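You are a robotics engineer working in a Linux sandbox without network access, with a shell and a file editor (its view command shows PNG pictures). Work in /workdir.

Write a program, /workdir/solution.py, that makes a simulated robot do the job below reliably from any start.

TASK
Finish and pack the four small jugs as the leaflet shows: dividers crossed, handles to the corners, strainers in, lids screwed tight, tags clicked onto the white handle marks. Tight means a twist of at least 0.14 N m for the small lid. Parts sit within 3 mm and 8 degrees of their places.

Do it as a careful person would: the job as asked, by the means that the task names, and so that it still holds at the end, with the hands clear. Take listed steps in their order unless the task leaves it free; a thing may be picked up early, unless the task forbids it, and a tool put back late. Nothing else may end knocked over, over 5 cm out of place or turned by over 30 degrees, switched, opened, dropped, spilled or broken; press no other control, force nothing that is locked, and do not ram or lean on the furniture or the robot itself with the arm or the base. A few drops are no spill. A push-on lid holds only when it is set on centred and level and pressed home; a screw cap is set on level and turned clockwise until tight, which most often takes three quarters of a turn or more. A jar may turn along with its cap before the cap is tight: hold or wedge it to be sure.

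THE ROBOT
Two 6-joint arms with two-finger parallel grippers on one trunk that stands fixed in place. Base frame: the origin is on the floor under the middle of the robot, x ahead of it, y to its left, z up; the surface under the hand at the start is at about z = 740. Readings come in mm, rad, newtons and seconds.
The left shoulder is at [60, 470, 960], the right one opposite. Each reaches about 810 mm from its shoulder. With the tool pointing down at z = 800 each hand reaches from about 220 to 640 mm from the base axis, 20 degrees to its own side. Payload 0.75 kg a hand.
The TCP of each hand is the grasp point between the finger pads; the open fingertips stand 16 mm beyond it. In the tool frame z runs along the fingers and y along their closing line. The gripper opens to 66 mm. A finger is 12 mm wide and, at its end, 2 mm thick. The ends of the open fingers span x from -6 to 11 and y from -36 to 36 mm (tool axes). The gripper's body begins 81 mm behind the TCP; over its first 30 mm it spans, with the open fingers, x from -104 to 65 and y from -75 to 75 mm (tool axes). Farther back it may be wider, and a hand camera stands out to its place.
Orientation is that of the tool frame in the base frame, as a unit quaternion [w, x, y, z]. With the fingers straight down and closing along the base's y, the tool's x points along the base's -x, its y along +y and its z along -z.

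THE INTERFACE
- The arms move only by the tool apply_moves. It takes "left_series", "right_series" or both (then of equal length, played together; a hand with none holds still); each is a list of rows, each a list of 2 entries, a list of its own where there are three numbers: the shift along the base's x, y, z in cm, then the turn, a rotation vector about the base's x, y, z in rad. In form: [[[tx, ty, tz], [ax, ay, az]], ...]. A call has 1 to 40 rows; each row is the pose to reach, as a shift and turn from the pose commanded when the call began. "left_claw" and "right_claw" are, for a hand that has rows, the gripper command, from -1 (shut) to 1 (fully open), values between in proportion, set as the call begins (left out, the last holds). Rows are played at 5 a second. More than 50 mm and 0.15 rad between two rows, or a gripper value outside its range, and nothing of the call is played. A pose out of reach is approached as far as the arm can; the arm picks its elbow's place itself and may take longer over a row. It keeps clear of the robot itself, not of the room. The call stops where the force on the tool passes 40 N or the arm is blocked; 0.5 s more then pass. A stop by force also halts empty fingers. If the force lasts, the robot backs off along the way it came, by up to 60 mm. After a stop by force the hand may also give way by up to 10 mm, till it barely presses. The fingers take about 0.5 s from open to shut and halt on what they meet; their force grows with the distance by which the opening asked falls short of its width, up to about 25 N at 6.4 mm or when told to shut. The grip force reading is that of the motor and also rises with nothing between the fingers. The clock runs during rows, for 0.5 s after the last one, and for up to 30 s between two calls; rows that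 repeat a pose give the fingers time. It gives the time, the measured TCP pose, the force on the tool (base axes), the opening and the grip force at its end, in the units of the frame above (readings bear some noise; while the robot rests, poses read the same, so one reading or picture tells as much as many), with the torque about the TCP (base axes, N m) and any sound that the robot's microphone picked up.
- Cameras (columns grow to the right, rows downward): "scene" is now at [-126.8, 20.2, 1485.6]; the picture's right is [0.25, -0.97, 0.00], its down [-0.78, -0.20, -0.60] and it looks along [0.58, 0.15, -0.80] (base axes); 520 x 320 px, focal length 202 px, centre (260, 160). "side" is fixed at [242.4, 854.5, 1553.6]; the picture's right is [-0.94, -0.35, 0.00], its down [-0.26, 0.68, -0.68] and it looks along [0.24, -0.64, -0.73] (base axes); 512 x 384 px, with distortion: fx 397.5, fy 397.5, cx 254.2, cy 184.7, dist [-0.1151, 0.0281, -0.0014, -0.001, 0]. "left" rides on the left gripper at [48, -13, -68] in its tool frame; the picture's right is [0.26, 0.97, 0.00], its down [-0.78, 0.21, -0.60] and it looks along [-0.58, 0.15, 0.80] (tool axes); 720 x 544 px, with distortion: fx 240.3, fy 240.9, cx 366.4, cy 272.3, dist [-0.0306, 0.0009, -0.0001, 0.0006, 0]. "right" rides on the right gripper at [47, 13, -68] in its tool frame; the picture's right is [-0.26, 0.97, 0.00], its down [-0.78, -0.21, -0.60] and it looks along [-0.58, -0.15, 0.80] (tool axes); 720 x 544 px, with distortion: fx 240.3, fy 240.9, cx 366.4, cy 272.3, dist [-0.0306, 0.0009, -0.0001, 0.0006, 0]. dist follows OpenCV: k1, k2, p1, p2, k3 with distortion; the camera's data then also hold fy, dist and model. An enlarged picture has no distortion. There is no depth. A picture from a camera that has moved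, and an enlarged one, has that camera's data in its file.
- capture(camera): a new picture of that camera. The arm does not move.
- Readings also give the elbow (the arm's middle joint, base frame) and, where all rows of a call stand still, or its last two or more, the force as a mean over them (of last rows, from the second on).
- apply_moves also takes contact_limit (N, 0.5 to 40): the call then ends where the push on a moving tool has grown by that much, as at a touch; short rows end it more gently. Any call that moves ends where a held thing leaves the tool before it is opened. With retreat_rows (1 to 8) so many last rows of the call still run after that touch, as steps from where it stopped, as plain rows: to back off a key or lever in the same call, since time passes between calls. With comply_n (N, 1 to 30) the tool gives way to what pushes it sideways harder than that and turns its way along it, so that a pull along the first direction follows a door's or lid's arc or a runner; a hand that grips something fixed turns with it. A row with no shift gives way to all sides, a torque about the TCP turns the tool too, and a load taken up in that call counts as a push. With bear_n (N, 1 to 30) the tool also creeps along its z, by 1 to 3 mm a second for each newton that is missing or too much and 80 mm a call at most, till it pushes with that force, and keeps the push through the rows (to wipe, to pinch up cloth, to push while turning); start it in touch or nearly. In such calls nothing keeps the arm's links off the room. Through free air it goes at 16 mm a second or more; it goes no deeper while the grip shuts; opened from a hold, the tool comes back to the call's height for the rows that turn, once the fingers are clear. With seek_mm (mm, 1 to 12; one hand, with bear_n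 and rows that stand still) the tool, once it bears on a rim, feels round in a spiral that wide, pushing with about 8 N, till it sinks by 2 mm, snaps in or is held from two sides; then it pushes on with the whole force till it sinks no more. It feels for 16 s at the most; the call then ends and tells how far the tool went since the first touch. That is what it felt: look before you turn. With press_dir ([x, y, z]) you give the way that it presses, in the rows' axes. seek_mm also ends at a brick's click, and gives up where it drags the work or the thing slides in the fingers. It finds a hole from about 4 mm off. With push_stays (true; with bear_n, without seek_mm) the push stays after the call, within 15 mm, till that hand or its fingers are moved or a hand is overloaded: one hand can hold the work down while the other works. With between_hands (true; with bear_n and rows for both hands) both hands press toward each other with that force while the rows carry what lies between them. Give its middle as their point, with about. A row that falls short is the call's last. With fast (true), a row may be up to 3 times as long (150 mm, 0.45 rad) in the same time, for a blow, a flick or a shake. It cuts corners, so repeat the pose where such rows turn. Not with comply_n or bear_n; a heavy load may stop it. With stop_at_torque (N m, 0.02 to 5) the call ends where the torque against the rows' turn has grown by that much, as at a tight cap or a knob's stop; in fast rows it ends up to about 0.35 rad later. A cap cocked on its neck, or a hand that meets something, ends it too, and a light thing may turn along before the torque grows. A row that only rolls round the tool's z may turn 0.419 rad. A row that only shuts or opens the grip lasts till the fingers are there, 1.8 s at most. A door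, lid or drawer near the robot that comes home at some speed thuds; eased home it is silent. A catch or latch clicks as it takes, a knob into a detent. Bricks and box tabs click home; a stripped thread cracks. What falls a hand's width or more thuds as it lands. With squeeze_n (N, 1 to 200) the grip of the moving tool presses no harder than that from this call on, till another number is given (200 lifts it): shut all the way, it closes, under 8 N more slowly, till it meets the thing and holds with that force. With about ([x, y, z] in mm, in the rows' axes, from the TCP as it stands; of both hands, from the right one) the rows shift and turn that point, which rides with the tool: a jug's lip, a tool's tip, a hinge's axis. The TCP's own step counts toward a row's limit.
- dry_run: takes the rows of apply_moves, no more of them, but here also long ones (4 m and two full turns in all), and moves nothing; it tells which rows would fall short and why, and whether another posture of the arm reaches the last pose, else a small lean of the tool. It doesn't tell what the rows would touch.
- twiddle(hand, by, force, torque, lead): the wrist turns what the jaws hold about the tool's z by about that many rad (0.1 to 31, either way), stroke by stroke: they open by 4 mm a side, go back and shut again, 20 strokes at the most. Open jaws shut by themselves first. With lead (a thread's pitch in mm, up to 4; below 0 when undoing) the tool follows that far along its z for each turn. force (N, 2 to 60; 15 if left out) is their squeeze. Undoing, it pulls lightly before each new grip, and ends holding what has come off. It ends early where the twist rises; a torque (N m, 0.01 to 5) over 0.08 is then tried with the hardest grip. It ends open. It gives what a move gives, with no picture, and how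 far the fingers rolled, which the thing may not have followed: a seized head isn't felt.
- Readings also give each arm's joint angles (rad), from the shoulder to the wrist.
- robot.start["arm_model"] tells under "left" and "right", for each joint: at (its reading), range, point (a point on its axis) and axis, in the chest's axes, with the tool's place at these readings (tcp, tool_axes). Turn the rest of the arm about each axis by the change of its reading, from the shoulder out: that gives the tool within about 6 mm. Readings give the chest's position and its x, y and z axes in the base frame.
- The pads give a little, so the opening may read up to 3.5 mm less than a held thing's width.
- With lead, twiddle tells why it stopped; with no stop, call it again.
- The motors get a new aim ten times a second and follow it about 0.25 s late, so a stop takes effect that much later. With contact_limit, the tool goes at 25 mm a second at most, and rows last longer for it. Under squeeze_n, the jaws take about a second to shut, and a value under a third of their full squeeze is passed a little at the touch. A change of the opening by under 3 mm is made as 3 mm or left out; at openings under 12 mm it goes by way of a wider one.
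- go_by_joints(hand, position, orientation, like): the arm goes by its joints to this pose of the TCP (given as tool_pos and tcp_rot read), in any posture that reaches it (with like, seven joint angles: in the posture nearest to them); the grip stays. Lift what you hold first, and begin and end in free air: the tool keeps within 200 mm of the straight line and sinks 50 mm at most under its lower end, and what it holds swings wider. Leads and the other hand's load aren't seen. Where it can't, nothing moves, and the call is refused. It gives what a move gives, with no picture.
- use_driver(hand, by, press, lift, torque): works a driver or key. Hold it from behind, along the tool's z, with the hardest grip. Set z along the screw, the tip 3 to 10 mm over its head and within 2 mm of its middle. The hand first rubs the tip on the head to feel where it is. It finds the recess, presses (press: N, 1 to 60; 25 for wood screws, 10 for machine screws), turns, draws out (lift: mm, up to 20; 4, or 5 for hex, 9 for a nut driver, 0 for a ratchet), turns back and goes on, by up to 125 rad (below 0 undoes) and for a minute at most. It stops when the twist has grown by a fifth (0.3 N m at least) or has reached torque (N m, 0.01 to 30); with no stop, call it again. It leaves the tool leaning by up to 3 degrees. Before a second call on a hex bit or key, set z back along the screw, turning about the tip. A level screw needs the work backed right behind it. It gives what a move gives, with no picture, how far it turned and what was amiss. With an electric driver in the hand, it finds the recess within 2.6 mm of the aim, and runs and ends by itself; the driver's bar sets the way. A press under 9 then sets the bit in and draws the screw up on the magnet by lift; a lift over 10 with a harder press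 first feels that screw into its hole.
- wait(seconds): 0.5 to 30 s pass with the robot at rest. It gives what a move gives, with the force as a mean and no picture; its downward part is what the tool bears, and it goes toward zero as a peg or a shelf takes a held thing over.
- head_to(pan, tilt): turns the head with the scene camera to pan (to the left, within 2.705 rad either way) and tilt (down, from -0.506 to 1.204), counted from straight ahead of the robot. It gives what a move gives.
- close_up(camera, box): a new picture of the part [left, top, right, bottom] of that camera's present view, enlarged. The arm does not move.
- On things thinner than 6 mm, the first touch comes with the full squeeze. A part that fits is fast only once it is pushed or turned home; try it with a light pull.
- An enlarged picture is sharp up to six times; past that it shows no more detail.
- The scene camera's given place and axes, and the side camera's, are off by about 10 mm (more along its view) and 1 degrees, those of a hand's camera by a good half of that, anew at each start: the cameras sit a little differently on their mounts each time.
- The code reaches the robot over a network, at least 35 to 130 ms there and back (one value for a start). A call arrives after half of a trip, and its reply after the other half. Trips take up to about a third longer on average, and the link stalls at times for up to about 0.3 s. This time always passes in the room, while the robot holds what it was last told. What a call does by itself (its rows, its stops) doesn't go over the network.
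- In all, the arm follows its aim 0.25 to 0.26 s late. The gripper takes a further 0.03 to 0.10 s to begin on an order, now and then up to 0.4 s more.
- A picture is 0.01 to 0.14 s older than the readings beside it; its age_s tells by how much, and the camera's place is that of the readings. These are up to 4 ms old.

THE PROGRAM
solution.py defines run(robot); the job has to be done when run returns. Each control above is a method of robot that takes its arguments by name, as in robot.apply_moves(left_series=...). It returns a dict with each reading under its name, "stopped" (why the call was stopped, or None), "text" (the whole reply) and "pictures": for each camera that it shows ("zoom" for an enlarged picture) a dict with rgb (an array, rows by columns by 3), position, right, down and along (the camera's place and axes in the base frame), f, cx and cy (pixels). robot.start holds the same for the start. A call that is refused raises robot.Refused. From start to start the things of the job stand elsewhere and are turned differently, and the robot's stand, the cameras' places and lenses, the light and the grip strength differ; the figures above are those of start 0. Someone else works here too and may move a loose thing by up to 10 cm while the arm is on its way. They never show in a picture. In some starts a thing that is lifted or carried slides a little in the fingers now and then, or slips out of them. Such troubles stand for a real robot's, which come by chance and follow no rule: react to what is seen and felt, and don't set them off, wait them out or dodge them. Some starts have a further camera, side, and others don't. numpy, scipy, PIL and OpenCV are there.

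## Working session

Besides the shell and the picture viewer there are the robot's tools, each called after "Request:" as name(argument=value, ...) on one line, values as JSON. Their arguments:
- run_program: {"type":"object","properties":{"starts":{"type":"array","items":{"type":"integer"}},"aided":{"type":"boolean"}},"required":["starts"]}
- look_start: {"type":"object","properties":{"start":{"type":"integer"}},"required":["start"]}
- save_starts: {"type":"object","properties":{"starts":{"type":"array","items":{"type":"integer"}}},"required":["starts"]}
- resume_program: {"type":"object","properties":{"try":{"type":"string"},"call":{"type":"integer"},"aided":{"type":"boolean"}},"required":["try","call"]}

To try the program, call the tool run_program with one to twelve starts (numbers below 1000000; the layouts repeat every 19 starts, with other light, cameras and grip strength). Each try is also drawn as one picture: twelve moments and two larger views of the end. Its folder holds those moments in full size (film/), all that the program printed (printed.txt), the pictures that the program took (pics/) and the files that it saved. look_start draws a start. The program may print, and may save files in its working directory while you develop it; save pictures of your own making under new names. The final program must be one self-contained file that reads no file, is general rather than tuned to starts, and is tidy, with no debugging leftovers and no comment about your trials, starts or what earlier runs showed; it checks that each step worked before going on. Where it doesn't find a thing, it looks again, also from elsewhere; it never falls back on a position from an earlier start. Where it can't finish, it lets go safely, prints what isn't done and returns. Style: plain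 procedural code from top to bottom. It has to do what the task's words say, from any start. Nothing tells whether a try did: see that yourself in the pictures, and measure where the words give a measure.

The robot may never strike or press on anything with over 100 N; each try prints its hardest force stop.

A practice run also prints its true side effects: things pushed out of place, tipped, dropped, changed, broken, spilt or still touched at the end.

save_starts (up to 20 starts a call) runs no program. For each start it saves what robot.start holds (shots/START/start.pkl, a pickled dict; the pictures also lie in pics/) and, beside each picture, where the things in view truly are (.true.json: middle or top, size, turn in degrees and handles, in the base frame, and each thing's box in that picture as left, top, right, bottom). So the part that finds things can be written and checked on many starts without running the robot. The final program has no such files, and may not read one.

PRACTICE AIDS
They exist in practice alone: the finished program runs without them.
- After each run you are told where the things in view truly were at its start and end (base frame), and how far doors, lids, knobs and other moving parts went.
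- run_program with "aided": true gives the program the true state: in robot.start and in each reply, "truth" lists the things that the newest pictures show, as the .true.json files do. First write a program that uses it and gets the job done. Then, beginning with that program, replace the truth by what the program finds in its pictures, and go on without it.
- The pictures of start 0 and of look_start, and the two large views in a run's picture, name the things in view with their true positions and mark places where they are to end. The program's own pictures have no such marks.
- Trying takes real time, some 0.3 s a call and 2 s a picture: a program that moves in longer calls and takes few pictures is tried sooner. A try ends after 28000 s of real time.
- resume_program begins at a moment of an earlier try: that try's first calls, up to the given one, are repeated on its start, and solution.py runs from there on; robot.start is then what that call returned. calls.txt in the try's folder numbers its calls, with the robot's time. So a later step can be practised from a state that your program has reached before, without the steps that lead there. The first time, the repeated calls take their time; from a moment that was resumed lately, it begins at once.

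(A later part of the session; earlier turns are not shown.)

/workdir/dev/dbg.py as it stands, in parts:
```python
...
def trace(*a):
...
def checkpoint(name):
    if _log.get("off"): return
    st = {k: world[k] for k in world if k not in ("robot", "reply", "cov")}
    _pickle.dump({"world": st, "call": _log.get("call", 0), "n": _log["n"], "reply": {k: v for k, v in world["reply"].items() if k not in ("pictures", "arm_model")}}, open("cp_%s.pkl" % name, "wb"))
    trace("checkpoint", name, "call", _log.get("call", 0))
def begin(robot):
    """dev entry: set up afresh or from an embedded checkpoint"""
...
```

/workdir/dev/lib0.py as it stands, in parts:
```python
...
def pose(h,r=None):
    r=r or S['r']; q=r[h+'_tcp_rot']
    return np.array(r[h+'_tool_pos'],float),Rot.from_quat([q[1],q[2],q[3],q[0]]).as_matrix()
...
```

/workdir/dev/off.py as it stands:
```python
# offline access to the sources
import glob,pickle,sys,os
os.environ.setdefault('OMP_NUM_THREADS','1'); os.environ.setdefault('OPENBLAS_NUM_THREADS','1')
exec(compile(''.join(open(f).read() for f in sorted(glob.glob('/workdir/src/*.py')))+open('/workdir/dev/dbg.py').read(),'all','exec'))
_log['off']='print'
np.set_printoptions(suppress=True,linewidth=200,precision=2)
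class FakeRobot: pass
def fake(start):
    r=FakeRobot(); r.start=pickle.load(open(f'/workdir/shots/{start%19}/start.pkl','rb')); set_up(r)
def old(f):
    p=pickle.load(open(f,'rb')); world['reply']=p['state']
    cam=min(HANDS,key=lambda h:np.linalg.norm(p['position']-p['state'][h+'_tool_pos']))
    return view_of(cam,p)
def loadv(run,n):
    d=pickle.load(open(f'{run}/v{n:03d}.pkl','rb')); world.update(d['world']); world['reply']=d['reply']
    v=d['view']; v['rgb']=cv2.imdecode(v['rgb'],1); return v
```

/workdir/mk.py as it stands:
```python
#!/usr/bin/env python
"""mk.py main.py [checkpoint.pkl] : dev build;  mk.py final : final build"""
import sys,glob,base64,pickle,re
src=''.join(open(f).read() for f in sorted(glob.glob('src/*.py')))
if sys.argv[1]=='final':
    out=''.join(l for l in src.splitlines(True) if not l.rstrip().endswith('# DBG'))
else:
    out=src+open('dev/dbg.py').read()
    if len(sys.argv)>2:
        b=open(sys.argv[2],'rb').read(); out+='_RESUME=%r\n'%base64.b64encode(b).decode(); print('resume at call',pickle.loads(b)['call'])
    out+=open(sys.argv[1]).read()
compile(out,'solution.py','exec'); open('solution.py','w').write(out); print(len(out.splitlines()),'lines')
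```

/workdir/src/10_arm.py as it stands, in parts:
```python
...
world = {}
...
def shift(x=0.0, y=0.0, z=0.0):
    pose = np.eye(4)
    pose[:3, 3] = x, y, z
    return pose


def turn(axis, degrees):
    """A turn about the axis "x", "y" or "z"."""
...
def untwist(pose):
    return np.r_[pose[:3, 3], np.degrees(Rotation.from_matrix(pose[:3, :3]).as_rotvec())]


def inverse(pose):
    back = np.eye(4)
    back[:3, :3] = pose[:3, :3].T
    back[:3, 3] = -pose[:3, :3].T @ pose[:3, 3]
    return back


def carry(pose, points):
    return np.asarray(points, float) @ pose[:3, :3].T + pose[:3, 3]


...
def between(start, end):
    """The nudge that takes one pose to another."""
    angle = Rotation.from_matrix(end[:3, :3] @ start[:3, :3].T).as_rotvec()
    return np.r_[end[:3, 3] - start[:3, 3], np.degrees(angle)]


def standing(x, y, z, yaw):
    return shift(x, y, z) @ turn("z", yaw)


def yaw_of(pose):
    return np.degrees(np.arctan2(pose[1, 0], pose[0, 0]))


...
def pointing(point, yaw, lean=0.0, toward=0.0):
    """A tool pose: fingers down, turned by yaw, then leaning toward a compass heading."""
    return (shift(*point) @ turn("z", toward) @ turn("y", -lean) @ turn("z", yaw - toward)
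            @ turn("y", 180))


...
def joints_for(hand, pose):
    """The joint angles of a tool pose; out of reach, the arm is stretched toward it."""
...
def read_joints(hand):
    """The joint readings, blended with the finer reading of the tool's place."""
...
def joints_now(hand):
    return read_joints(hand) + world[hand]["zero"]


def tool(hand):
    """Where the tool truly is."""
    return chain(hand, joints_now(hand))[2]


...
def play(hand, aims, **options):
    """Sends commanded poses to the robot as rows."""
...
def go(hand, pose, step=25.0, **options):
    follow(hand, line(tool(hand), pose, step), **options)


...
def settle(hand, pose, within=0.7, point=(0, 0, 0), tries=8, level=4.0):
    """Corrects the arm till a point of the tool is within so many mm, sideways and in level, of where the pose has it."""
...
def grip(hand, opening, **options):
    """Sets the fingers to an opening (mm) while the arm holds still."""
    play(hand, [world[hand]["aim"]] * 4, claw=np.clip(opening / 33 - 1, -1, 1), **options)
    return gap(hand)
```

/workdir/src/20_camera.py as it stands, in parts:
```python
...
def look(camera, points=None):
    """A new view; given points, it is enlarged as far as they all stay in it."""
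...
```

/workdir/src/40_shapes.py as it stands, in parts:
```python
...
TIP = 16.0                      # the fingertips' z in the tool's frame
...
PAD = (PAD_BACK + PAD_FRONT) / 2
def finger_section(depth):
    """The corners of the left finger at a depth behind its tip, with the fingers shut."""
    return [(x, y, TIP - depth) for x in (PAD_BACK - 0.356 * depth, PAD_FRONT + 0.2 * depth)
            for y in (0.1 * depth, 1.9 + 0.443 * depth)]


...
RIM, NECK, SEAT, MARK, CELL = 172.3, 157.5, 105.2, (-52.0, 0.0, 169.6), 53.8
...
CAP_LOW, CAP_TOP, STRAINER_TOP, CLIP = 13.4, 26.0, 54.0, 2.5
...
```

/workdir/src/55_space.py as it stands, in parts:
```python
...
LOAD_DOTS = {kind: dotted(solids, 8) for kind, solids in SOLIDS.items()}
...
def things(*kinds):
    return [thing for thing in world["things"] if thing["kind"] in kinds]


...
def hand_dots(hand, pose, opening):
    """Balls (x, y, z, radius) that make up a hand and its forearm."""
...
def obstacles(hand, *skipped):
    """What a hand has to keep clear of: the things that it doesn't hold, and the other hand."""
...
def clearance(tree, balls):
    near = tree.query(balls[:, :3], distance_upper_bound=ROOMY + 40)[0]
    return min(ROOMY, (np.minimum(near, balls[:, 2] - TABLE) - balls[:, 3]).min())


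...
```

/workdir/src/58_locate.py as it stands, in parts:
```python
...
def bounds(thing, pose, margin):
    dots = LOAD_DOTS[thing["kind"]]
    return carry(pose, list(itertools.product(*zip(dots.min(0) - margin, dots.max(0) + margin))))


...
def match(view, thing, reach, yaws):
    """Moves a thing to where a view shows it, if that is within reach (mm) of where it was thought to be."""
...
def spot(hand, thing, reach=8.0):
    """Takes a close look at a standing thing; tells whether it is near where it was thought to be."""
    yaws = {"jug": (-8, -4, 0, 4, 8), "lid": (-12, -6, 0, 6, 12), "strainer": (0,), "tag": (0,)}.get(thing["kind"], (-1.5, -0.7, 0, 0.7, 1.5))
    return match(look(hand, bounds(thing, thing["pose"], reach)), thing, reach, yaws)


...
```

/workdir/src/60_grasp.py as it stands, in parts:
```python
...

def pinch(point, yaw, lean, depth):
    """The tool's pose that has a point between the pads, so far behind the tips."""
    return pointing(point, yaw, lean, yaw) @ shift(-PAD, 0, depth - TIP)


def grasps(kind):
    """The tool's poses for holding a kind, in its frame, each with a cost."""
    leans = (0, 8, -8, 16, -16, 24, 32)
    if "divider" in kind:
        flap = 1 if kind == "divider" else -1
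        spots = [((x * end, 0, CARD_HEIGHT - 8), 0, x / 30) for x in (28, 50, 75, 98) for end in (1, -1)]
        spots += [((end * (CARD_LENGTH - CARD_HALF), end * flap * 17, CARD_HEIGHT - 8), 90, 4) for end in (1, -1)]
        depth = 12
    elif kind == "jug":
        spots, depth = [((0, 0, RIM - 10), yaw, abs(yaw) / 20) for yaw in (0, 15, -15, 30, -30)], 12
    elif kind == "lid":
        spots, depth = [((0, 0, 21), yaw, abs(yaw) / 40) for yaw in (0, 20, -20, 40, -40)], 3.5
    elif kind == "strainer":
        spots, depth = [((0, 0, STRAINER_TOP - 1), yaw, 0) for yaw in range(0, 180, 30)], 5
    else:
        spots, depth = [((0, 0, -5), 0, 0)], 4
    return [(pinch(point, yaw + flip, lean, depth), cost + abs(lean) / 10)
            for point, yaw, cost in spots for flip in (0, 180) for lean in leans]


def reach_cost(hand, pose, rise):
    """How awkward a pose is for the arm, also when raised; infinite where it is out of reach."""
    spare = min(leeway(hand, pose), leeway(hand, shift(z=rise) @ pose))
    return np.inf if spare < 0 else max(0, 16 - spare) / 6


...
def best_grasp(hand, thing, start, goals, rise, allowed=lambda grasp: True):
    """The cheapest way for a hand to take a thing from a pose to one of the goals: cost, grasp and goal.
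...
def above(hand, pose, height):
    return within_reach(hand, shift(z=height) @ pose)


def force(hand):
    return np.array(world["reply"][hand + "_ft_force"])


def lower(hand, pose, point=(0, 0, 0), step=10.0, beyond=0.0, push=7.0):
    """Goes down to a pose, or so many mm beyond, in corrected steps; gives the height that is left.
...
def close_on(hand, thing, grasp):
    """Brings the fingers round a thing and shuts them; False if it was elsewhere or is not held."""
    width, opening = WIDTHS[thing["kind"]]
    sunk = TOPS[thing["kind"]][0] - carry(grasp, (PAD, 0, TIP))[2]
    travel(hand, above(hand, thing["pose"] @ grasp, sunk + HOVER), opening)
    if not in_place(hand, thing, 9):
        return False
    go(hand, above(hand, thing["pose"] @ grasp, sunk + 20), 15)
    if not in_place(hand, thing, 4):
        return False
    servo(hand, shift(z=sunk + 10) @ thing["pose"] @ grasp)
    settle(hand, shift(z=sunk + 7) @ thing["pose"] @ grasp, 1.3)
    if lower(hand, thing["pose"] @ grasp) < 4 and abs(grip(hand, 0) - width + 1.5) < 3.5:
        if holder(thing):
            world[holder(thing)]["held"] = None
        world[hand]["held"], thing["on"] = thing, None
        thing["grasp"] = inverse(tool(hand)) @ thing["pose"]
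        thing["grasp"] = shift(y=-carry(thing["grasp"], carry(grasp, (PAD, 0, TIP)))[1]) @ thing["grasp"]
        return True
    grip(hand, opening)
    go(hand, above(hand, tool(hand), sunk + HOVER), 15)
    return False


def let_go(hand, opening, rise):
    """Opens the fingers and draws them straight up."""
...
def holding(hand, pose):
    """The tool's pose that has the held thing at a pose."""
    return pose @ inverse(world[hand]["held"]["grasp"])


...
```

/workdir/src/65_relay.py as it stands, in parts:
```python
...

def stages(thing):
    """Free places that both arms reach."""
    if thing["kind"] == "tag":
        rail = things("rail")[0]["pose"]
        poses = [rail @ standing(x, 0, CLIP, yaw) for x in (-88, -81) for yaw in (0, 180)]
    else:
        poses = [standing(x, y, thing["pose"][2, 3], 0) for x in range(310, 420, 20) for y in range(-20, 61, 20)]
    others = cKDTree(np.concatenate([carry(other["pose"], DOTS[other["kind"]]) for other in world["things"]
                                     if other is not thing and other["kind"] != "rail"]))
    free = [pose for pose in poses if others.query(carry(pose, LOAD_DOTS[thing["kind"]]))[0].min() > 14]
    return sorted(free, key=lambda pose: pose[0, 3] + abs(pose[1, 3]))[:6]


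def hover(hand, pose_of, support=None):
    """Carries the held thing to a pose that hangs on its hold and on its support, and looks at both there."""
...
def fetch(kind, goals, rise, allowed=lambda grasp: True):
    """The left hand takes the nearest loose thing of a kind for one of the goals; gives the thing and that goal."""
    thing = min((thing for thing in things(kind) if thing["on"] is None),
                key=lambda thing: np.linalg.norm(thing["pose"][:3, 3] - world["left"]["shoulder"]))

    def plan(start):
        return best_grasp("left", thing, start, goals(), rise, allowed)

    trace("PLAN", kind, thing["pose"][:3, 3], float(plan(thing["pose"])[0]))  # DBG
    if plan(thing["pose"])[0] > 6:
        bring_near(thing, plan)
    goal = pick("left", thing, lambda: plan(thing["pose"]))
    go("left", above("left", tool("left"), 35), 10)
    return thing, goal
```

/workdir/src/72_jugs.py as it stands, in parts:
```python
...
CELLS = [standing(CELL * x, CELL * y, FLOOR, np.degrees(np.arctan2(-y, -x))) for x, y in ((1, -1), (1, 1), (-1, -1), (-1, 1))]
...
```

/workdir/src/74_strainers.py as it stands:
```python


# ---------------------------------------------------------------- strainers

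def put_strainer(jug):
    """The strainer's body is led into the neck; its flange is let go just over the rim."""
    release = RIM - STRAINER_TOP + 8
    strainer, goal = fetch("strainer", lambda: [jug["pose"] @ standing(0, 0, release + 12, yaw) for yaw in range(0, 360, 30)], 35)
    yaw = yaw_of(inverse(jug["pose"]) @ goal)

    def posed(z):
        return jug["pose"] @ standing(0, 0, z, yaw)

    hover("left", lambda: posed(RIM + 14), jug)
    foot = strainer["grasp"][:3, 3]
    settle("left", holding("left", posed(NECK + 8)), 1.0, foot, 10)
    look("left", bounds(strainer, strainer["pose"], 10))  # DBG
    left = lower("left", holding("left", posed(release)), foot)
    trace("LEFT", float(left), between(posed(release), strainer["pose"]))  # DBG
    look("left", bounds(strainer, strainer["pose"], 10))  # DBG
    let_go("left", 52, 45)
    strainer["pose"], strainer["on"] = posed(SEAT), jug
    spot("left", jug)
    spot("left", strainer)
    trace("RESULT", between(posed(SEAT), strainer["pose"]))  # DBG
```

```bash
cd /workdir && sed -n '/564.3 match jug/,/580.1 RESULT/p' runs/022_start0/log.txt | grep -v -E " (fit|search) " | sed 's/  */ /g; s/\[ /[/g' | cut -c1-260; grep -E " view " runs/022_start0/log.txt | tr '\n' ' '
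```

```text
564.3 match jug [429.3 140.58 746.62] 44.77 0.08 by [0.56 0.52 -0.33 -0.01 -0.08 0.87] found 0.74 0.74
566.0 play left 2 {} at [431.93 145.18 977.14] lag [4. 1.09 -9.29 0.64 2.5 -0.37] F [10.0, -4.6, -0.5] M [0.13, 0.08, -0.13] gap 40.50 25.20 
566.0 servo miss [-0.61 -0.9 5.06 -0.11 -0.35 0.1 ] asked [-0.17 -0.89 4.48 -0.15 -4.76 1.3 ] got [0.01 -0.34 4.59 -0.29 -4.87 1.72] way [-1. -1. 1. -1. -1. 1.]
566.0 view 103 left
567.2 play left 3 {} at [428.13 145.87 966.84] lag [1.76 1.67 -9.6 0.53 2.64 -0.4 ] F [9.9, -5.2, -1.0] M [0.15, 0.11, -0.13] gap 40.50 24.50 
567.2 servo miss [2.4 -0.99 0.3 -0.03 -0.18 0.13] asked [-0.26 -0.46 2.68 -0.24 -3.07 0.9 ] got [-0.26 -0.76 3.21 -0.33 -3.05 1.07] way [-1. -1. 1. -1. -1. 1.]
568.7 play left 4 {} at [429.1 145.02 958.72] lag [0.37 1.77 1.35 -0.02 1.1 -0.61] F [-2.3, 1.0, 1.3] M [0.02, -0.2, 0.09] gap 40.50 25.40 
568.7 servo miss [0.58 -0.07 -1.88 0.03 0.59 0.17] asked [0. 0.85 0.63 -0.27 -1.47 0.82] got [-0.15 0.28 1.12 -0.09 -1.88 1.02] way [-1. 1. 1. -1. -1. 1.]
569.8 play left 3 {} at [430.55 144.27 949.67] lag [-0.1 0.23 2.42 0.07 0.86 -0.63] F [0.0, -0.7, 2.8] M [0.13, 0.1, -0.14] gap 40.50 25.30 
569.8 servo miss [-0.62 0.54 -0.94 -0.1 0.35 -0.12] asked [0.15 1.04 0.38 -0.48 -0.72 0.59] got [-0.01 0.88 0.39 -0.22 -0.99 0.32] way [1. 1. 1. -1. -1. 1.]
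571.0 play left 3 {} at [430.57 144.76 940.06] lag [0.11 0.05 2.72 0.14 1.24 -0.79] F [-0.2, -1.1, 3.1] M [0.1, 0.12, -0.13] gap 40.50 24.80 
571.0 servo miss [0.22 0.05 -0.39 -0.1 -0.41 0.16] asked [0.16 0.73 0.91 -0.62 -0.97 1.15] got [0.21 1.03 0.35 -0.58 -0.29 0.96] way [1. 1. 1. -1. -1. 1.]
571.9 play left 2 {} at [430.1 143.91 935.66] lag [0.75 -0.22 2.53 -0.43 1.62 -0.16] F [3.5, -1.6, 5.6] M [0.09, 0.11, -0.09] gap 40.20 25.70 
571.9 servo miss [0.71 1.55 0.35 0.48 -0.47 -0.42] asked [-0.04 0. 0.82 -0.17 -1.08 0.52] got [0.05 0.05 1.02 -0.89 -1.26 0.5 ] way [-1. 0.93 1. -1. -1. 1. ]
571.9 LEFT -0.40 [-0.71 -1.55 -0.35 -0.48 0.47 0.42]
571.9 view 104 left
578.2 play left 4 {'left_claw': np.float64(0.5757575757575757)} at [429.99 143.92 935.47] lag [0.65 -0.22 2.33 -0.44 1.58 -0.32] F [0.5, 0.3, 4.7] M [0.15, 0.1, -0.11] gap 40.70 0.00 
580.1 play left 7 {} at [429.96 143.86 975.53] lag [-0.85 0.56 -18.77 1.05 3.3 -0.73] F [1.7, -0.7, -7.3] M [-0.16, -0.1, 0.14] gap 40.70 0.00 
580.1 view 105 left
580.1 match jug [429.3 140.58 746.62] 44.77 0.00 by [0. 0. 0. 0. 0. 0.] found 0.00 0.20
580.1 view 106 left
580.1 match strainer [429.3 140.58 851.82] -75.23 0.00 by [0. 0. 0. 0. 0. 0.] found 0.00 0.18
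580.1 RESULT [-0. 0. 0. 0. 0. 0.]
402.1 view 76 left 403.7 view 77 left 418.4 view 78 left 418.4 view 79 left 421.2 view 80 left 431.6 view 81 left 435.2 view 82 left 435.2 view 83 left 445.9 view 84 left 447.3 view 85 left 473.8 view 86 left 473.8 view 87 left 484.4 view 88 left 490.3 view 89 left 493.9 view 90 left 493.9 view 91 left 504.9 view 92 right 506.6 view 93 right 519.9 view 94 right 529.0 view 95 right 540.0 view 96 left 541.6 view 97 left 541.6 view 98 left 546.1 view 99 left 547.7 view 100 left 564.3 view 101 left 564.3 view 102 left 566.0 view 103 left 571.9 view 104 left 580.1 view 105 left 580.1 view 106 left 593.3 view 107 right 595.0 view 108 right 606.9 view 109 right 615.0 view 110 right 626.1 view 111 left 627.6 view 112 left 639.2 view 113 left 639.2 view 114 left 641.7 view 115 left 641.7 view 116 left 644.5 view 117 left 650.1 view 118 left 653.8 view 119 left 653.8 view 120 left 
```

```bash
cd /workdir && for r in '421.2 view 80/,/431.6 LEFT' '473.8 match jug/,/490.3 LEFT'; do sed -n "/$r/p" runs/022_start0/log.txt | grep -E " (servo|view) " | sed 's/  */ /g; s/\[ /[/g; s/ \]/]/g' | cut -c1-200; done
```

```text
421.2 view 80 left
422.4 servo miss [0.99 -0.19 0.3 0.17 -0.06 -0.02] asked [-0.11 0. 1.94 0.26 -1.99 -0.28] got [-0.08 -0.17 2.28 0.09 -2.11 -0.29] way [-1. -1. 1. 1. -1. -1.]
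423.6 servo miss [0.75 -0.01 -3.46 -0.11 0.33 0.07] asked [-0.03 0. 1.96 0.24 -2.2 -0.25] got [-0.22 -0.04 1.38 0.56 -1.45 -0.32] way [-1. -0.96 1. 1. -1. -1.]
424.7 servo miss [-0.57 1.63 -0.92 0.29 0.75 0.34] asked [0.19 0. 1.92 -0.26 -2.15 -0.09] got [0.01 -0.01 1.86 -0.05 -2.44 -0.] way [1. -0.94 1. -1. -1. -1.]
426.1 servo miss [-0.12 0.3 1.05 0.29 0.27 0.] asked [0.17 0.74 0.45 -0.16 -0.4 -0.21] got [0.19 0.4 1.32 -0.19 -1.32 -0.31] way [1. 1. 1. -1. -1. -1.]
427.1 servo miss [-0.08 0.01 -1.47 0.18 -0.03 -0.4] asked [-0. 0.47 0. 0.08 -0.09 -0.03] got [0.03 0.41 -0.17 0.01 0.11 -0.38] way [0.71 1. -1. 1. -1. -1.]
428.0 servo miss [-0.53 -0.28 -1.33 0.01 0.13 -0.18] asked [-0.04 0.15 0. 0.06 -0.04 0.36] got [-0.03 -0. 0.05 0.19 -0.1 0.17] way [-0.48 1. -1. 1. -0.43 1.]
429.0 servo miss [-0.54 -0.3 -1.27 0. 0.12 -0.18] asked [-0. 0.12 0. -0.12 0. 0.19] got [0. 0.02 -0.02 -0. 0.02 0.] way [-0.5 1. -0.94 -1. -0.62 1.]
429.9 servo miss [-0.55 -0.22 -1.3 0.01 0.12 -0.08] asked [-0. 0.12 0. -0.12 0. 0.19] got [0.01 -0. -0. -0.04 -0.01 0.12] way [-0.59 1. -0.94 -1. -0.48 1.]
430.9 servo miss [-0.66 -0.08 -0.99 0.13 0.11 0.11] asked [-0. 0.12 0. -0.08 0.03 0.07] got [0.06 -0.04 0.13 -0.17 -0.19 0.26] way [-1. 1. 1. -1. -1. 1.]
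475.8 servo miss [-0.29 -0.09 -4.12 -0.01 1.04 -0.13] asked [0.12 0. 3.39 -0.27 -2.27 1.44] got [-0.02 -0.6 3.57 0.07 -2.51 1.3] way [1. -1. 1. -1. -1. 1.]
476.8 servo miss [1.16 -0.46 -2.45 -0.06 0.46 -0.17] asked [-0.06 0. 0. 0.1 0.12 -0.11] got [0.02 -0.02 0.38 -0.05 0.01 -0.01] way [-1. -0.98 1. 1. 1. -1.]
477.8 servo miss [0.7 -0.16 -3.18 -0.07 0.61 -0.17] asked [-0.03 0. 0. 0.03 -0.14 0.] got [-0.04 -0.03 0.01 0.04 -0.02 -0.04] way [-0.91 -0.94 0.96 0.94 -1. -0.23]
478.7 servo miss [0.68 -0.2 -3.36 -0.05 0.61 -0.17] asked [-0. 0. 0. 0. -0.13 0.03] got [0. -0.02 -0.01 -0. 0.01 -0.] way [-0.92 -0.92 0.98 0.96 -1. 1.]
479.7 servo miss [-0.86 0.45 -3.5 0.07 0.97 -0.24] asked [-0. 0. 0. 0.03 -0.13 0.02] got [-0.01 -0.02 0.01 -0. -0.38 0.02] way [-0.77 -0.89 0.94 1. -1. 1.]
480.6 servo miss [0.8 -0.25 -3.42 -0.06 0.64 -0.03] asked [-0. 0. 0. 0.04 0.13 0.] got [0. -0.01 0. 0.02 0.29 0.12] way [-0.81 -0.88 0.94 1. 1. -1.]
481.6 servo miss [0.52 -0.34 -3.45 -0.11 0.69 -0.15] asked [-0. 0. 0. 0.03 -0.07 -0.08] got [-0.01 -0.01 -0. 0.07 0.03 -0.08] way [-0.7 -0.87 0.94 0.67 -1. -1.]
482.5 servo miss [0.51 -0.23 -3.82 -0.07 0.73 -0.13] asked [-0. 0. 0. -0. -0.09 -0.03] got [-0. -0.05 0.01 -0. -0.01 -0.01] way [-0.65 -0.82 0.9 0.67 -1. -1.]
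483.5 servo miss [0.3 -0.12 -4.14 -0.06 0.8 -0.13] asked [-0. 0. 0. 0. -0.1 -0.04] got [-0.01 -0.04 -0.02 0.01 -0.03 -0.] way [-0.55 -0.78 0.96 0.6 -1. -1.]
484.4 servo miss [0.23 -0.02 -4.23 -0.05 0.8 -0.13] asked [-0.02 0. 0. 0.03 -0.06 -0.06] got [-0.01 0.02 -0.08 -0. 0.03 -0.01] way [-0.71 -0.8 1. 0.93 -1. -1.]
484.4 view 88 left
485.9 servo miss [-0.7 1.51 -2.48 0.11 0.85 -0.11] asked [0.23 1.17 0. -0.47 -0.21 0.45] got [0. 0.71 0.27 -0.29 -0.72 0.29] way [1. 1. 1. -1. -1. 1.]
487.0 servo miss [0.37 -0.43 -0.2 0.12 -0.01 0.13] asked [0.22 0.82 0.52 -0.18 -0.38 0.46] got [0.3 0.7 0.71 -0.3 -0.41 0.7] way [1. 1. 1. -1. -1. 1.]
488.2 servo miss [-0.88 -0.11 -0.31 0.1 0.02 -0.1] asked [-0.09 0.31 1.35 0.07 -1.64 0.24] got [-0. 0.43 1.11 -0.01 -1.56 0.21] way [-1. 1. 1. 1. -1. 1.]
489.3 servo miss [1.2 -1.4 1.74 -0.03 -0.14 -0.02] asked [-0.08 0.14 1.65 0.03 -1.68 0.49] got [0.03 -0.03 2.3 -0. -1.96 0.68] way [-1. 1. 1. 1. -1. 1.]
490.3 servo miss [1.2 -1.43 -1.19 -0.16 -0.54 -0.08] asked [-0.11 0.44 0.46 -0.02 -1.04 0.2] got [0. 0.58 -0.02 -0.01 -0.16 -0.01] way [-1. 1. 1. -0.57 -1. 1.]
```

```bash
cd /workdir && python - <<'E'
p='/workdir/src/60_grasp.py'; s=open(p).read()
s=s.replace('''    elif kind == "lid":
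        spots, depth = [((0, 0, 21), yaw, abs(yaw) / 40) for yaw in (0, 20, -20, 40, -40)], 3.5
''','''    elif kind == "lid":
        return [(pointing((0, 0, CAP_LOW + 4 + TIP), yaw + flip), abs(yaw) / 40)
                for yaw in (0, 20, -20, 40, -40) for flip in (0, 180)]
''')
s=s.replace('''    grip(hand, opening)
    go(hand, above(hand, tool(hand), rise), 8)
''','''    grip(hand, opening)
    go(hand, above(hand, tool(hand), rise), 8)
''')
open(p,'w').write(s)
p='/workdir/src/74_strainers.py'; s=open(p).read()
s=s.replace('''    release = RIM - STRAINER_TOP + 8
''','')
s=s.replace("standing(0, 0, release + 12, yaw)","standing(0, 0, SEAT + 33, yaw)")
s=s.replace('''    foot = strainer["grasp"][:3, 3]
    settle("left", holding("left", posed(NECK + 8)), 1.0, foot, 10)
''','''    foot = strainer["grasp"][:3, 3]
    release = RIM + 4 - carry(inverse(strainer["grasp"]), finger_section(0))[:, 2].min()
    settle("left", holding("left", posed(NECK + 10)), 1.0, foot, level=7)
''')
open(p,'w').write(s)
E
cat > dev/e11.py <<'E'
def packed():
    c=things('carton')[0]
    return [min(things('jug'),key=lambda j:np.linalg.norm((j['pose']-c['pose']@cell)[:3,3])) for cell in CELLS]
def run(robot):
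    begin(robot); h='left'
    jug=packed()[1]
    def goals():
        return [jug['pose']@standing(0,0,RIM-CAP_LOW+12,y) for y in range(0,360,15)]
    lid,goal=fetch('lid',goals,25)
    best=min(goals(),key=lambda g:abs(np.degrees(joints_for(h,holding(h,g))[5])+150))
    yaw=yaw_of(inverse(jug['pose'])@best); trace('YAW',float(yaw))
    posed=lambda z:jug['pose']@standing(0,0,z,yaw)
    hover(h,lambda:posed(RIM+22),jug)
    foot=lid['grasp'][:3,3]; trace('GRASP',untwist(lid['grasp']))
    settle(h,holding(h,posed(RIM+6)),0.7,foot,level=4)
    look(h,bounds(lid,lid['pose'],10))
    checkpoint('lidover')
    left=lower(h,holding(h,posed(RIM-CAP_LOW)),foot,4,3)
    trace('LEFT',float(left),between(posed(RIM-CAP_LOW),lid['pose']))
    look(h,bounds(lid,lid['pose'],10))
    checkpoint('lidon')
    play(h,[shift(z=-4)@world[h]['aim']]*2)
    for k in range(10):
        A=world[h]['aim']
        st=play(h,[A@turn('z',a) for a in (10,20,30)],stop_at_torque=0.2)
        trace('TURN',float(np.degrees(joints_now(h)[5])),between(posed(RIM-CAP_LOW),lid['pose']))
        if st: break
    look(h,bounds(lid,lid['pose'],10))
    let_go(h,66,45); spot(h,jug); spot(h,lid)
E
python mk.py dev/e11.py runs/022_start0/cp_str1.pkl
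```

```text
resume at call 369
1697 lines
```

Request:
resume_program(try="022_start0", call=369)

```text
start 0: the program crashed; ended at 499 s after 1 calls; force stops 0; side effects: none; picture: runs/023_start0/film.png
truly, at the start (base frame, mm): display carton middle [489.0, 194.0, 790.0], turned -90.0 degrees; card divider middle [535.0, -90.0, 785.0], turned -90.0 degrees; card divider middle [618.0, -72.0, 785.0], turned -99.0 degrees; small jug middle [383.0, 412.0, 826.0], turned -2.0 degrees; tea strainer middle [404.0, 26.0, 767.0], turned -86.0 degrees; small jug middle [353.0, 533.0, 826.0], turned -5.0 degrees; tea strainer middle [407.0, -57.0, 767.0], turned -103.0 degrees; small jug middle [566.0, 418.0, 826.0], turned 19.0 degrees; tea strainer middle [412.0, -131.0, 767.0], turned -92.0 degrees; small jug middle [632.0, 583.0, 826.0], turned -9.0 degrees; tea strainer middle [515.0, -258.0, 767.0], turned -88.0 degrees; small lid middle [311.0, 36.0, 756.0], turned 38.0 degrees; clip tag middle [460.0, -14.0, 780.0], turned -90.0 degrees; small lid middle [311.0, -52.0, 756.0], turned 32.0 degrees; clip tag middle [460.0, -68.0, 780.0], turned -90.0 degrees; small lid middle [312.0, -141.0, 756.0], turned 43.0 degrees
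truly, at the end (base frame, mm): display carton middle [485.0, 194.0, 790.0], turned -90.0 degrees; card divider middle [486.0, 192.0, 789.0], turned -90.0 degrees; card divider middle [486.0, 193.0, 789.0], turned 0.0 degrees; small jug middle [551.0, 121.0, 830.0], turned 136.0 degrees; tea strainer middle [537.0, 136.0, 876.0], turned -158.0 degrees; small jug middle [416.0, 127.0, 830.0], turned 45.0 degrees; tea strainer middle [537.0, 247.0, 876.0], turned -173.0 degrees; small jug middle [552.0, 262.0, 830.0], turned -135.0 degrees; tea strainer middle [412.0, -131.0, 767.0], turned -92.0 degrees; small jug middle [416.0, 262.0, 830.0], turned -45.0 degrees; tea strainer middle [515.0, -258.0, 767.0], turned -88.0 degrees; small lid middle [311.0, 36.0, 756.0], turned 38.0 degrees; clip tag middle [460.0, -14.0, 780.0], turned -90.0 degrees; small lid middle [311.0, -52.0, 756.0], turned 32.0 degrees; clip tag middle [460.0, -68.0, 780.0], turned -90.0 degrees; small lid middle [312.0, -141.0, 756.0], turned 43.0 degrees
Traceback (most recent call last):
  File "solution.py", line 1677, in run
    lid,goal=fetch('lid',goals,25)
             ~~~~~^^^^^^^^^^^^^^^^
  File "solution.py", line 1487, in fetch
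    bring_near(thing, plan)
    ~~~~~~~~~~^^^^^^^^^^^^^
  File "solution.py", line 1465, in bring_near
    stage = pick("right", thing, lambda: best_grasp("right", thing, thing["pose"], [stage @ turn("z", yaw) for yaw in yaws], 35))
  File "solution.py", line 1429, in pick
    raise Trouble("the %s hand could not take a %s" % (hand, thing["kind"]))
<run_path>.Trouble: the right hand could not take a lid
```

```bash
cd /workdir && sed -n '/YAW/,$p' runs/023_start0/log.txt | grep -v -E " (fit|search|servo|route) " | sed 's/  */ /g; s/\[ /[/g; s/ \]/]/g' | sed -E 's/ lag \[[^]]*\]//; s/play left //' | cut -c1-260
```

```text
(no output)
```

```bash
cd /workdir && cat > dev/t2.py <<'E'
exec(open('/workdir/dev/off.py').read())
d=pickle.load(open('runs/022_start0/cp_str1.pkl','rb')); world.update(d['world']); world['reply']=d['reply']
for s in things('lid'):
  tree=obstacles('left',s); print(s['pose'][:3,3],yaw_of(s['pose']))
  if s['pose'][1,3]>-100:
   for lean in (0,16):
    print(lean,*['%d:%.0f%s'%(y,min(clearance(tree,hand_dots('left',shift(z=z)@P,66)) for z in (0,25)),'' if reach_cost('left',P,35)<99 else 'x') for y in range(0,360,15) for P in [s['pose']@pointing((0,0,33.4),y,lean,y)]])
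E
timeout 100 python dev/t2.py
```

```text
[314. -50. 740.] 30.00000044529205
0 0:17 15:17 30:17 45:17 60:17 75:17 90:17x 105:17 120:17 135:17 150:17 165:17 180:17 195:17 210:17 225:17 240:17 255:17 270:17 285:17 300:17 315:17 330:17 345:17
16 0:16 15:16x 30:16x 45:16x 60:16x 75:16x 90:16x 105:16x 120:16x 135:16x 150:16x 165:16 180:16 195:16 210:16 225:16 240:16 255:16 270:16 285:16 300:16 315:16 330:16 345:16
[314.  40. 740.] 39.999998701998926
0 0:-2 15:-2 30:2 45:2 60:-2 75:-2x 90:-2x 105:-2 120:-2 135:2 150:-2 165:-1 180:-3 195:-2 210:-1 225:2 240:-2 255:-1 270:-2 285:-2 300:-2 315:2 330:-1 345:-2
16 0:-2 15:-2 30:4 45:16 60:7 75:-1x 90:-1x 105:-2 120:-2 135:-2 150:-2 165:-2 180:-2 195:-3 210:-2 225:-2 240:-2 255:-1 270:-1 285:1 300:12 315:14 330:-0 345:-2
[ 314. -138.  740.] 39.999998701998926
[ 312. -276.  740.] 39.999998701998926
```

```bash
cd /workdir && python - <<'E'
p='/workdir/src/60_grasp.py'; s=open(p).read()
s=s.replace('''        return [(pointing((0, 0, CAP_LOW + 4 + TIP), yaw + flip), abs(yaw) / 40)
                for yaw in (0, 20, -20, 40, -40) for flip in (0, 180)]
''','''        spots, depth = [((0, 0, CAP_LOW + 7.5), yaw, abs(yaw) / 40) for yaw in (0, 25, -25, 50, -50)], 3.5
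''')
s=s.replace('''    return [(pinch(point, yaw + flip, lean, depth), cost + abs(lean) / 10)
''','''    return [(pinch(point, yaw + flip, lean, depth, 0 if kind == "lid" and not lean else PAD), cost + abs(lean) / 10)
''')
s=s.replace('''def pinch(point, yaw, lean, depth):
    """The tool's pose that has a point between the pads, so far behind the tips."""
    return pointing(point, yaw, lean, yaw) @ shift(-PAD, 0, depth - TIP)
''','''def pinch(point, yaw, lean, depth, x):
    """The tool's pose that has a point between the pads, so far behind the tips and at the tool's x."""
    return pointing(point, yaw, lean, yaw) @ shift(-x, 0, depth - TIP)
''')
open(p,'w').write(s)
p='/workdir/src/65_relay.py'; s=open(p).read()
s=s.replace("for x in range(310, 420, 20) for y in range(-20, 61, 20)]","for x in range(305, 420, 20) for y in range(-60, 41, 20)]")
s=s.replace('''    free = [pose for pose in poses if others.query(carry(pose, LOAD_DOTS[thing["kind"]]))[0].min() > 14]
    return sorted(free, key=lambda pose: pose[0, 3] + abs(pose[1, 3]))[:6]
''','''    free = [pose for pose in poses if others.query(carry(pose, LOAD_DOTS[thing["kind"]]))[0].min() > 14]
    return sorted(free, key=lambda pose: pose[0, 3] + 2 * abs(pose[1, 3] + 25))[:12]
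''')
s=s.replace('''    thing = min((thing for thing in things(kind) if thing["on"] is None),
                key=lambda thing: np.linalg.norm(thing["pose"][:3, 3] - world["left"]["shoulder"]))

    def plan(start):
        return best_grasp("left", thing, start, goals(), rise, allowed)

''','''    def plan(start):
        return best_grasp("left", thing, start, goals(), rise, allowed)

    loose = [thing for thing in things(kind) if thing["on"] is None]
    thing = min(loose, key=lambda one: (min(HANDY, best_grasp("left", one, one["pose"], goals(), rise, allowed)[0]),
                                        -one["pose"][1, 3]))
''').replace('> 6:','> HANDY:').replace('''def stages(''','''HANDY = 6.0                     # the highest cost of a grasp that the left hand takes without help


def stages(''')
open(p,'w').write(s)
E
sed -i "s/lid,goal=fetch('lid',goals,25)/lid,goal=fetch('lid',goals,25,lambda g:tilt_of(g)<1)/" dev/e11.py; python mk.py dev/e11.py runs/022_start0/cp_str1.pkl
cat > lg2.sh <<'E'
#!/bin/bash
sed -n "/${2:-.}/,${5:-\$}p" runs/$1/log.txt | grep -v -E "^[0-9.]+ (${3:-fit|search|servo|route}) " | sed 's/  */ /g; s/\[ /[/g; s/ \]/]/g; s/np.float64//g' | sed -E 's/ lag \[[^]]*\]//; s/play left //; s/\{\} at //' | cut -c1-${4:-230}
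E
chmod +x lg2.sh
```

```text
resume at call 369
1699 lines
```

Request:
resume_program(try="022_start0", call=369)

```text
start 0: the program ran to its end; ended at 560 s after 58 calls; force stops 0; side effects: none; picture: runs/024_start0/film.png
truly, at the start (base frame, mm): display carton middle [489.0, 194.0, 790.0], turned -90.0 degrees; card divider middle [535.0, -90.0, 785.0], turned -90.0 degrees; card divider middle [618.0, -72.0, 785.0], turned -99.0 degrees; small jug middle [383.0, 412.0, 826.0], turned -2.0 degrees; tea strainer middle [404.0, 26.0, 767.0], turned -86.0 degrees; small jug middle [353.0, 533.0, 826.0], turned -5.0 degrees; tea strainer middle [407.0, -57.0, 767.0], turned -103.0 degrees; small jug middle [566.0, 418.0, 826.0], turned 19.0 degrees; tea strainer middle [412.0, -131.0, 767.0], turned -92.0 degrees; small jug middle [632.0, 583.0, 826.0], turned -9.0 degrees; tea strainer middle [515.0, -258.0, 767.0], turned -88.0 degrees; small lid middle [311.0, 36.0, 756.0], turned 38.0 degrees; clip tag middle [460.0, -14.0, 780.0], turned -90.0 degrees; small lid middle [311.0, -52.0, 756.0], turned 32.0 degrees; clip tag middle [460.0, -68.0, 780.0], turned -90.0 degrees; small lid middle [312.0, -141.0, 756.0], turned 43.0 degrees
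truly, at the end (base frame, mm): display carton middle [485.0, 193.0, 790.0], turned -90.0 degrees; card divider middle [486.0, 192.0, 789.0], turned -90.0 degrees; card divider middle [486.0, 193.0, 789.0], turned 0.0 degrees; small jug middle [551.0, 121.0, 830.0], turned 135.0 degrees; tea strainer middle [537.0, 136.0, 876.0], turned -158.0 degrees; small jug middle [416.0, 127.0, 830.0], turned 45.0 degrees; tea strainer middle [538.0, 247.0, 876.0], turned -176.0 degrees; small jug middle [554.0, 260.0, 830.0], turned -138.0 degrees; tea strainer middle [412.0, -131.0, 767.0], turned -92.0 degrees; small jug middle [417.0, 262.0, 830.0], turned -45.0 degrees; tea strainer middle [515.0, -258.0, 767.0], turned -88.0 degrees; small lid middle [311.0, 36.0, 756.0], turned 38.0 degrees; clip tag middle [460.0, -14.0, 780.0], turned -90.0 degrees; small lid middle [547.0, 247.0, 921.0], turned -179.0 degrees; clip tag middle [460.0, -68.0, 780.0], turned -90.0 degrees; small lid middle [312.0, -141.0, 756.0], turned 43.0 degrees
```

```bash
cd /workdir && ./lg2.sh 024_start0 YAW
```

```text
509.8 YAW -105.00
515.4 25 [539.28 245.88 967.88] F [13.2, -5.6, 1.5] M [0.03, 0.18, -0.01] gap 57.70 25.00 
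515.4 view 94 left
515.4 hold lid pose [538.55 246.35 938.45] 119.60 tilt 2.10 found 0.93
515.4 view 95 left
515.4 match jug [537.41 245.06 746.73] -135.94 0.20 by [0.43 -0.71 0.46 -0.13 -0.15 -0.07] found 0.82 0.81
515.4 GRASP [0.45 0.12 29.32 0.52 179.49 0.03]
517.3 3 [537.24 245.79 954.69] F [14.2, -6.2, -0.2] M [0.16, 0.14, 0.01] gap 57.70 24.90 
517.3 view 96 left
517.3 checkpoint lidover call 384
518.3 2 [537.02 245.91 950.12] F [13.9, -5.8, 1.2] M [0.08, 0.14, -0.02] gap 57.70 25.10 
519.3 2 [537.25 245.56 948.56] F [10.0, -5.0, 0.1] M [0.11, 0.17, -0.05] gap 57.70 25.10 
520.2 2 [536.9 245.93 945.01] F [12.3, -5.3, 1.2] M [0.07, 0.15, 0.01] gap 57.70 25.20 
521.2 2 [537.51 245.26 941.89] F [10.7, -5.6, 0.4] M [0.16, 0.11, -0.01] gap 57.70 24.80 
522.2 2 [536.47 245.71 938.94] F [12.6, -6.1, 1.9] M [0.26, 0.22, 0.01] gap 57.70 24.70 
523.1 2 [536.6 245.74 939.09] F [4.8, -3.6, -1.6] M [0.08, -0.05, 0.05] gap 57.70 24.90 
524.1 2 [536.36 245.82 939.17] F [9.5, -4.8, -0.7] M [0.08, 0.06, 0.02] gap 57.70 24.50 
525.0 2 [536.38 245.88 939.24] F [5.4, -1.8, -2.5] M [0.04, -0.07, 0.0] gap 57.70 25.40 
526.0 2 [536.88 245.92 939.11] F [11.0, -4.6, 2.8] M [0.15, 0.43, -0.03] gap 57.70 24.80 
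527.0 2 [536.44 246.11 939.12] F [0.0, -0.2, -4.0] M [-0.16, -0.16, 0.02] gap 57.70 24.50 
527.9 2 [536.45 246.18 939.2] F [1.6, -1.3, -2.6] M [-0.13, -0.06, -0.01] gap 57.70 24.60 
528.9 2 [535.94 246.31 939.23] F [-4.9, 1.8, -5.1] M [-0.18, -0.12, 0.05] gap 57.70 24.30 
529.8 2 [536.79 245.9 939.51] F [0.9, -1.2, -2.7] M [0.02, 0.17, 0.01] gap 57.70 24.60 
530.8 2 [537.21 246.72 939.65] F [1.3, -0.6, -3.7] M [-0.02, 0.15, -0.01] gap 57.70 24.40 
531.8 2 [537.09 246.41 939.71] F [-0.6, -0.2, -3.1] M [0.06, -0.05, 0.06] gap 57.70 25.10 
532.7 2 [537.07 246.34 939.78] F [-0.5, -0.6, -4.1] M [0.04, -0.1, 0.03] gap 57.70 25.10 
533.7 2 [537.07 246.34 939.86] F [5.4, -2.5, -1.4] M [0.06, 0.0, -0.01] gap 57.70 24.40 
534.6 2 [536.11 245.31 939.3] F [10.1, -5.2, 1.0] M [0.2, 0.17, -0.03] gap 57.70 25.00 
535.6 2 [535.83 244.59 939.22] F [4.4, -3.7, 0.1] M [-0.01, 0.23, 0.06] gap 57.70 24.80 
536.5 2 [536.49 245.84 939.13] F [3.3, -1.5, -2.9] M [-0.05, 0.17, -0.01] gap 57.70 24.50 
537.5 2 [536.8 246.11 938.98] F [9.5, -4.1, 1.0] M [-0.01, 0.34, -0.02] gap 57.70 25.30 
538.4 2 [536.66 246.17 939.] F [9.1, -3.8, 0.4] M [0.0, 0.31, 0.02] gap 57.70 25.30 
539.6 3 [537.04 246.23 938.94] F [-8.9, 3.4, 0.3] M [-0.14, -0.03, 0.02] gap 57.70 25.00 
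540.6 2 [537.96 245.77 939.25] F [-10.5, 4.0, 2.5] M [-0.13, -0.16, 0.01] gap 57.70 24.80 
541.5 2 [538.09 245.75 939.1] F [-6.0, 2.5, 7.7] M [-0.03, 0.08, -0.01] gap 57.70 25.00 
542.3 1 [538.67 245.35 939.09] F [-9.9, 4.5, 2.4] M [-0.14, -0.26, 0.0] gap 57.70 24.50 
542.3 LEFT 4.15 [1.58 -0.41 4.15 -0.03 -0.17 0.07]
542.3 view 97 left
542.3 checkpoint lidon call 411
543.3 2 [538.8 245.31 939.01] F [-5.2, 2.7, 9.6] M [0.07, 0.21, -0.03] gap 57.70 25.00 
544.5 3 {'stop_at_torque': 0.2} at [539.27 245.63 938.42] F [4.3, -1.1, 14.3] M [0.13, 0.57, 0.03] gap 58.00 25.20 
544.5 TURN -114.34 [2.24 -0.33 3.49 -0.09 -1.07 -29.29]
545.6 3 {'stop_at_torque': 0.2} at [539.82 246.21 937.51] F [3.4, -0.8, 15.7] M [0.45, 0.75, -0.03] gap 58.00 25.00 
545.6 TURN -84.01 [2.73 0.15 2.57 0.01 -1.86 -59.39]
547.0 3 {'stop_at_torque': 0.2} at [540.02 246.35 937.03] F [-0.1, 1.6, 12.9] M [0.59, 0.24, 0.01] gap 58.00 25.20 
547.0 TURN -53.59 [2.9 0.35 2.1 0.39 -2.58 -89.66]
548.1 3 {'stop_at_torque': 0.2} at [539.96 246.2 936.86] F [-9.8, 3.1, 7.8] M [0.34, -0.02, 0.0] gap 58.00 24.70 
548.1 TURN -23.39 [2.68 0.18 1.92 0.38 -3.25 -119.56]
549.3 3 {'stop_at_torque': 0.2} at [540.31 245.51 936.6] F [-9.0, 4.0, 6.6] M [-0.02, -0.19, 0.03] gap 58.00 24.70 
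549.3 TURN 6.60 [3. -0.56 1.66 0.61 -4.21 -149.31]
550.4 3 {'stop_at_torque': 0.2} at [539.35 245.21 936.22] F [-8.7, 3.8, 7.3] M [-0.08, 0.06, 0.03] gap 58.00 25.30 
550.4 TURN 36.70 [1.82 -0.86 1.28 0.34 -5.19 -179.19]
551.6 3 {'stop_at_torque': 0.2} at [538.5 244.83 935.9] F [-3.4, 1.6, 6.5] M [0.08, 0.51, 0.04] gap 58.00 24.80 
551.6 TURN 66.27 [0.78 -1.1 0.96 0.09 4.38 151.03]
552.7 3 {'stop_at_torque': 0.2} at [537.82 245.28 935.64] F [-6.9, 2.7, 7.6] M [0.21, 0.41, 0.19] gap 58.00 24.80 
552.7 TURN 95.65 [0.21 -0.46 0.69 -0.06 3.33 121.45]
554.3 3 {'stop_at_torque': 0.2} at [538.19 245.69 935.1] F [-6.4, 3.5, 7.9] M [0.38, 0.26, 0.06] gap 57.70 24.70 
554.3 TURN 126.12 [0.71 0.27 0.14 0.24 2.1 90.61]
555.9 3 {'stop_at_torque': 0.2} at [538.38 245.89 934.54] F [1.3, -1.3, 4.2] M [0.35, -0.12, 0.03] gap 58.00 24.90 ['stopped in row 3 (left hand): the torque grew by the amount asked; the commanded pose is now the measured one']
555.9 TURN 154.54 [0.95 0.39 -0.41 0.21 1.64 62.08]
555.9 view 98 left
557.5 4 {'left_claw': (1.0)} at [538.33 245.72 934.57] F [1.7, -1.1, 1.1] M [0.11, 0.04, 0.02] gap 66.00 0.10 
559.5 7 [540.16 243.98 996.81] F [-6.5, 1.8, -4.3] M [-0.03, -0.16, 0.02] gap 66.00 0.10 
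559.5 view 99 left
559.5 match jug [538.9 244.82 746.96] -138.19 0.04 by [1.5 -0.23 0.23 -0.01 -0.04 -2.25] found 0.65 0.66
559.5 view 100 left
559.5 match lid [538.18 245.27 906.27] -179.21 0.02 by [-0.17 -0.18 1.05 -0. 0.02 -0.34] found 0.86 0.86
```

```bash
cd /workdir && cat > dev/e12.py <<'E'
def packed():
    c=things('carton')[0]
    return [min(things('jug'),key=lambda j:np.linalg.norm((j['pose']-c['pose']@cell)[:3,3])) for cell in CELLS]
def run(robot):
    begin(robot); h='left'
    jug=packed()[1]; lid=world[h]['held']
    def roll(n,step):
        A=world[h]['aim']; play(h,[A@turn('z',step*(k+1)) for k in range(n)])
        print('%.1f cmd %.1f Mz %.2f Fz %.1f'%(np.degrees(read_joints(h)[5]),np.degrees(joints_for(h,world[h]['aim'])[5]),world['reply']['left_moment'][2],force(h)[2]),(lid['pose']-jug['pose'])[:3,3].round(1),[l for l in world['reply']['text'].split('\n') if not l.startswith(("t:", "left", "right", "chest", "head"))] or '')
    play(h,[shift(-1.5,0.5,-4)@world[h]['aim']]*2)
    for k in range(3):
        roll(9,10); play(h,[shift(z=-2)@world[h]['aim']])
    for k in range(16):
        roll(1,2.5)
        if k in (7,11,15):
            v=look(h,bounds(jug,jug['pose'],10)); b=jug['pose']; match(v,jug,4,(-8,-4,0,4)); print('jug',between(b,jug['pose']).round(1))
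    for k in range(10): roll(1,-2.5)
    let_go(h,66,45); spot(h,jug); spot(h,lid)
E
python mk.py dev/e12.py runs/024_start0/cp_lidon.pkl
```

```text
resume at call 411
1688 lines
```

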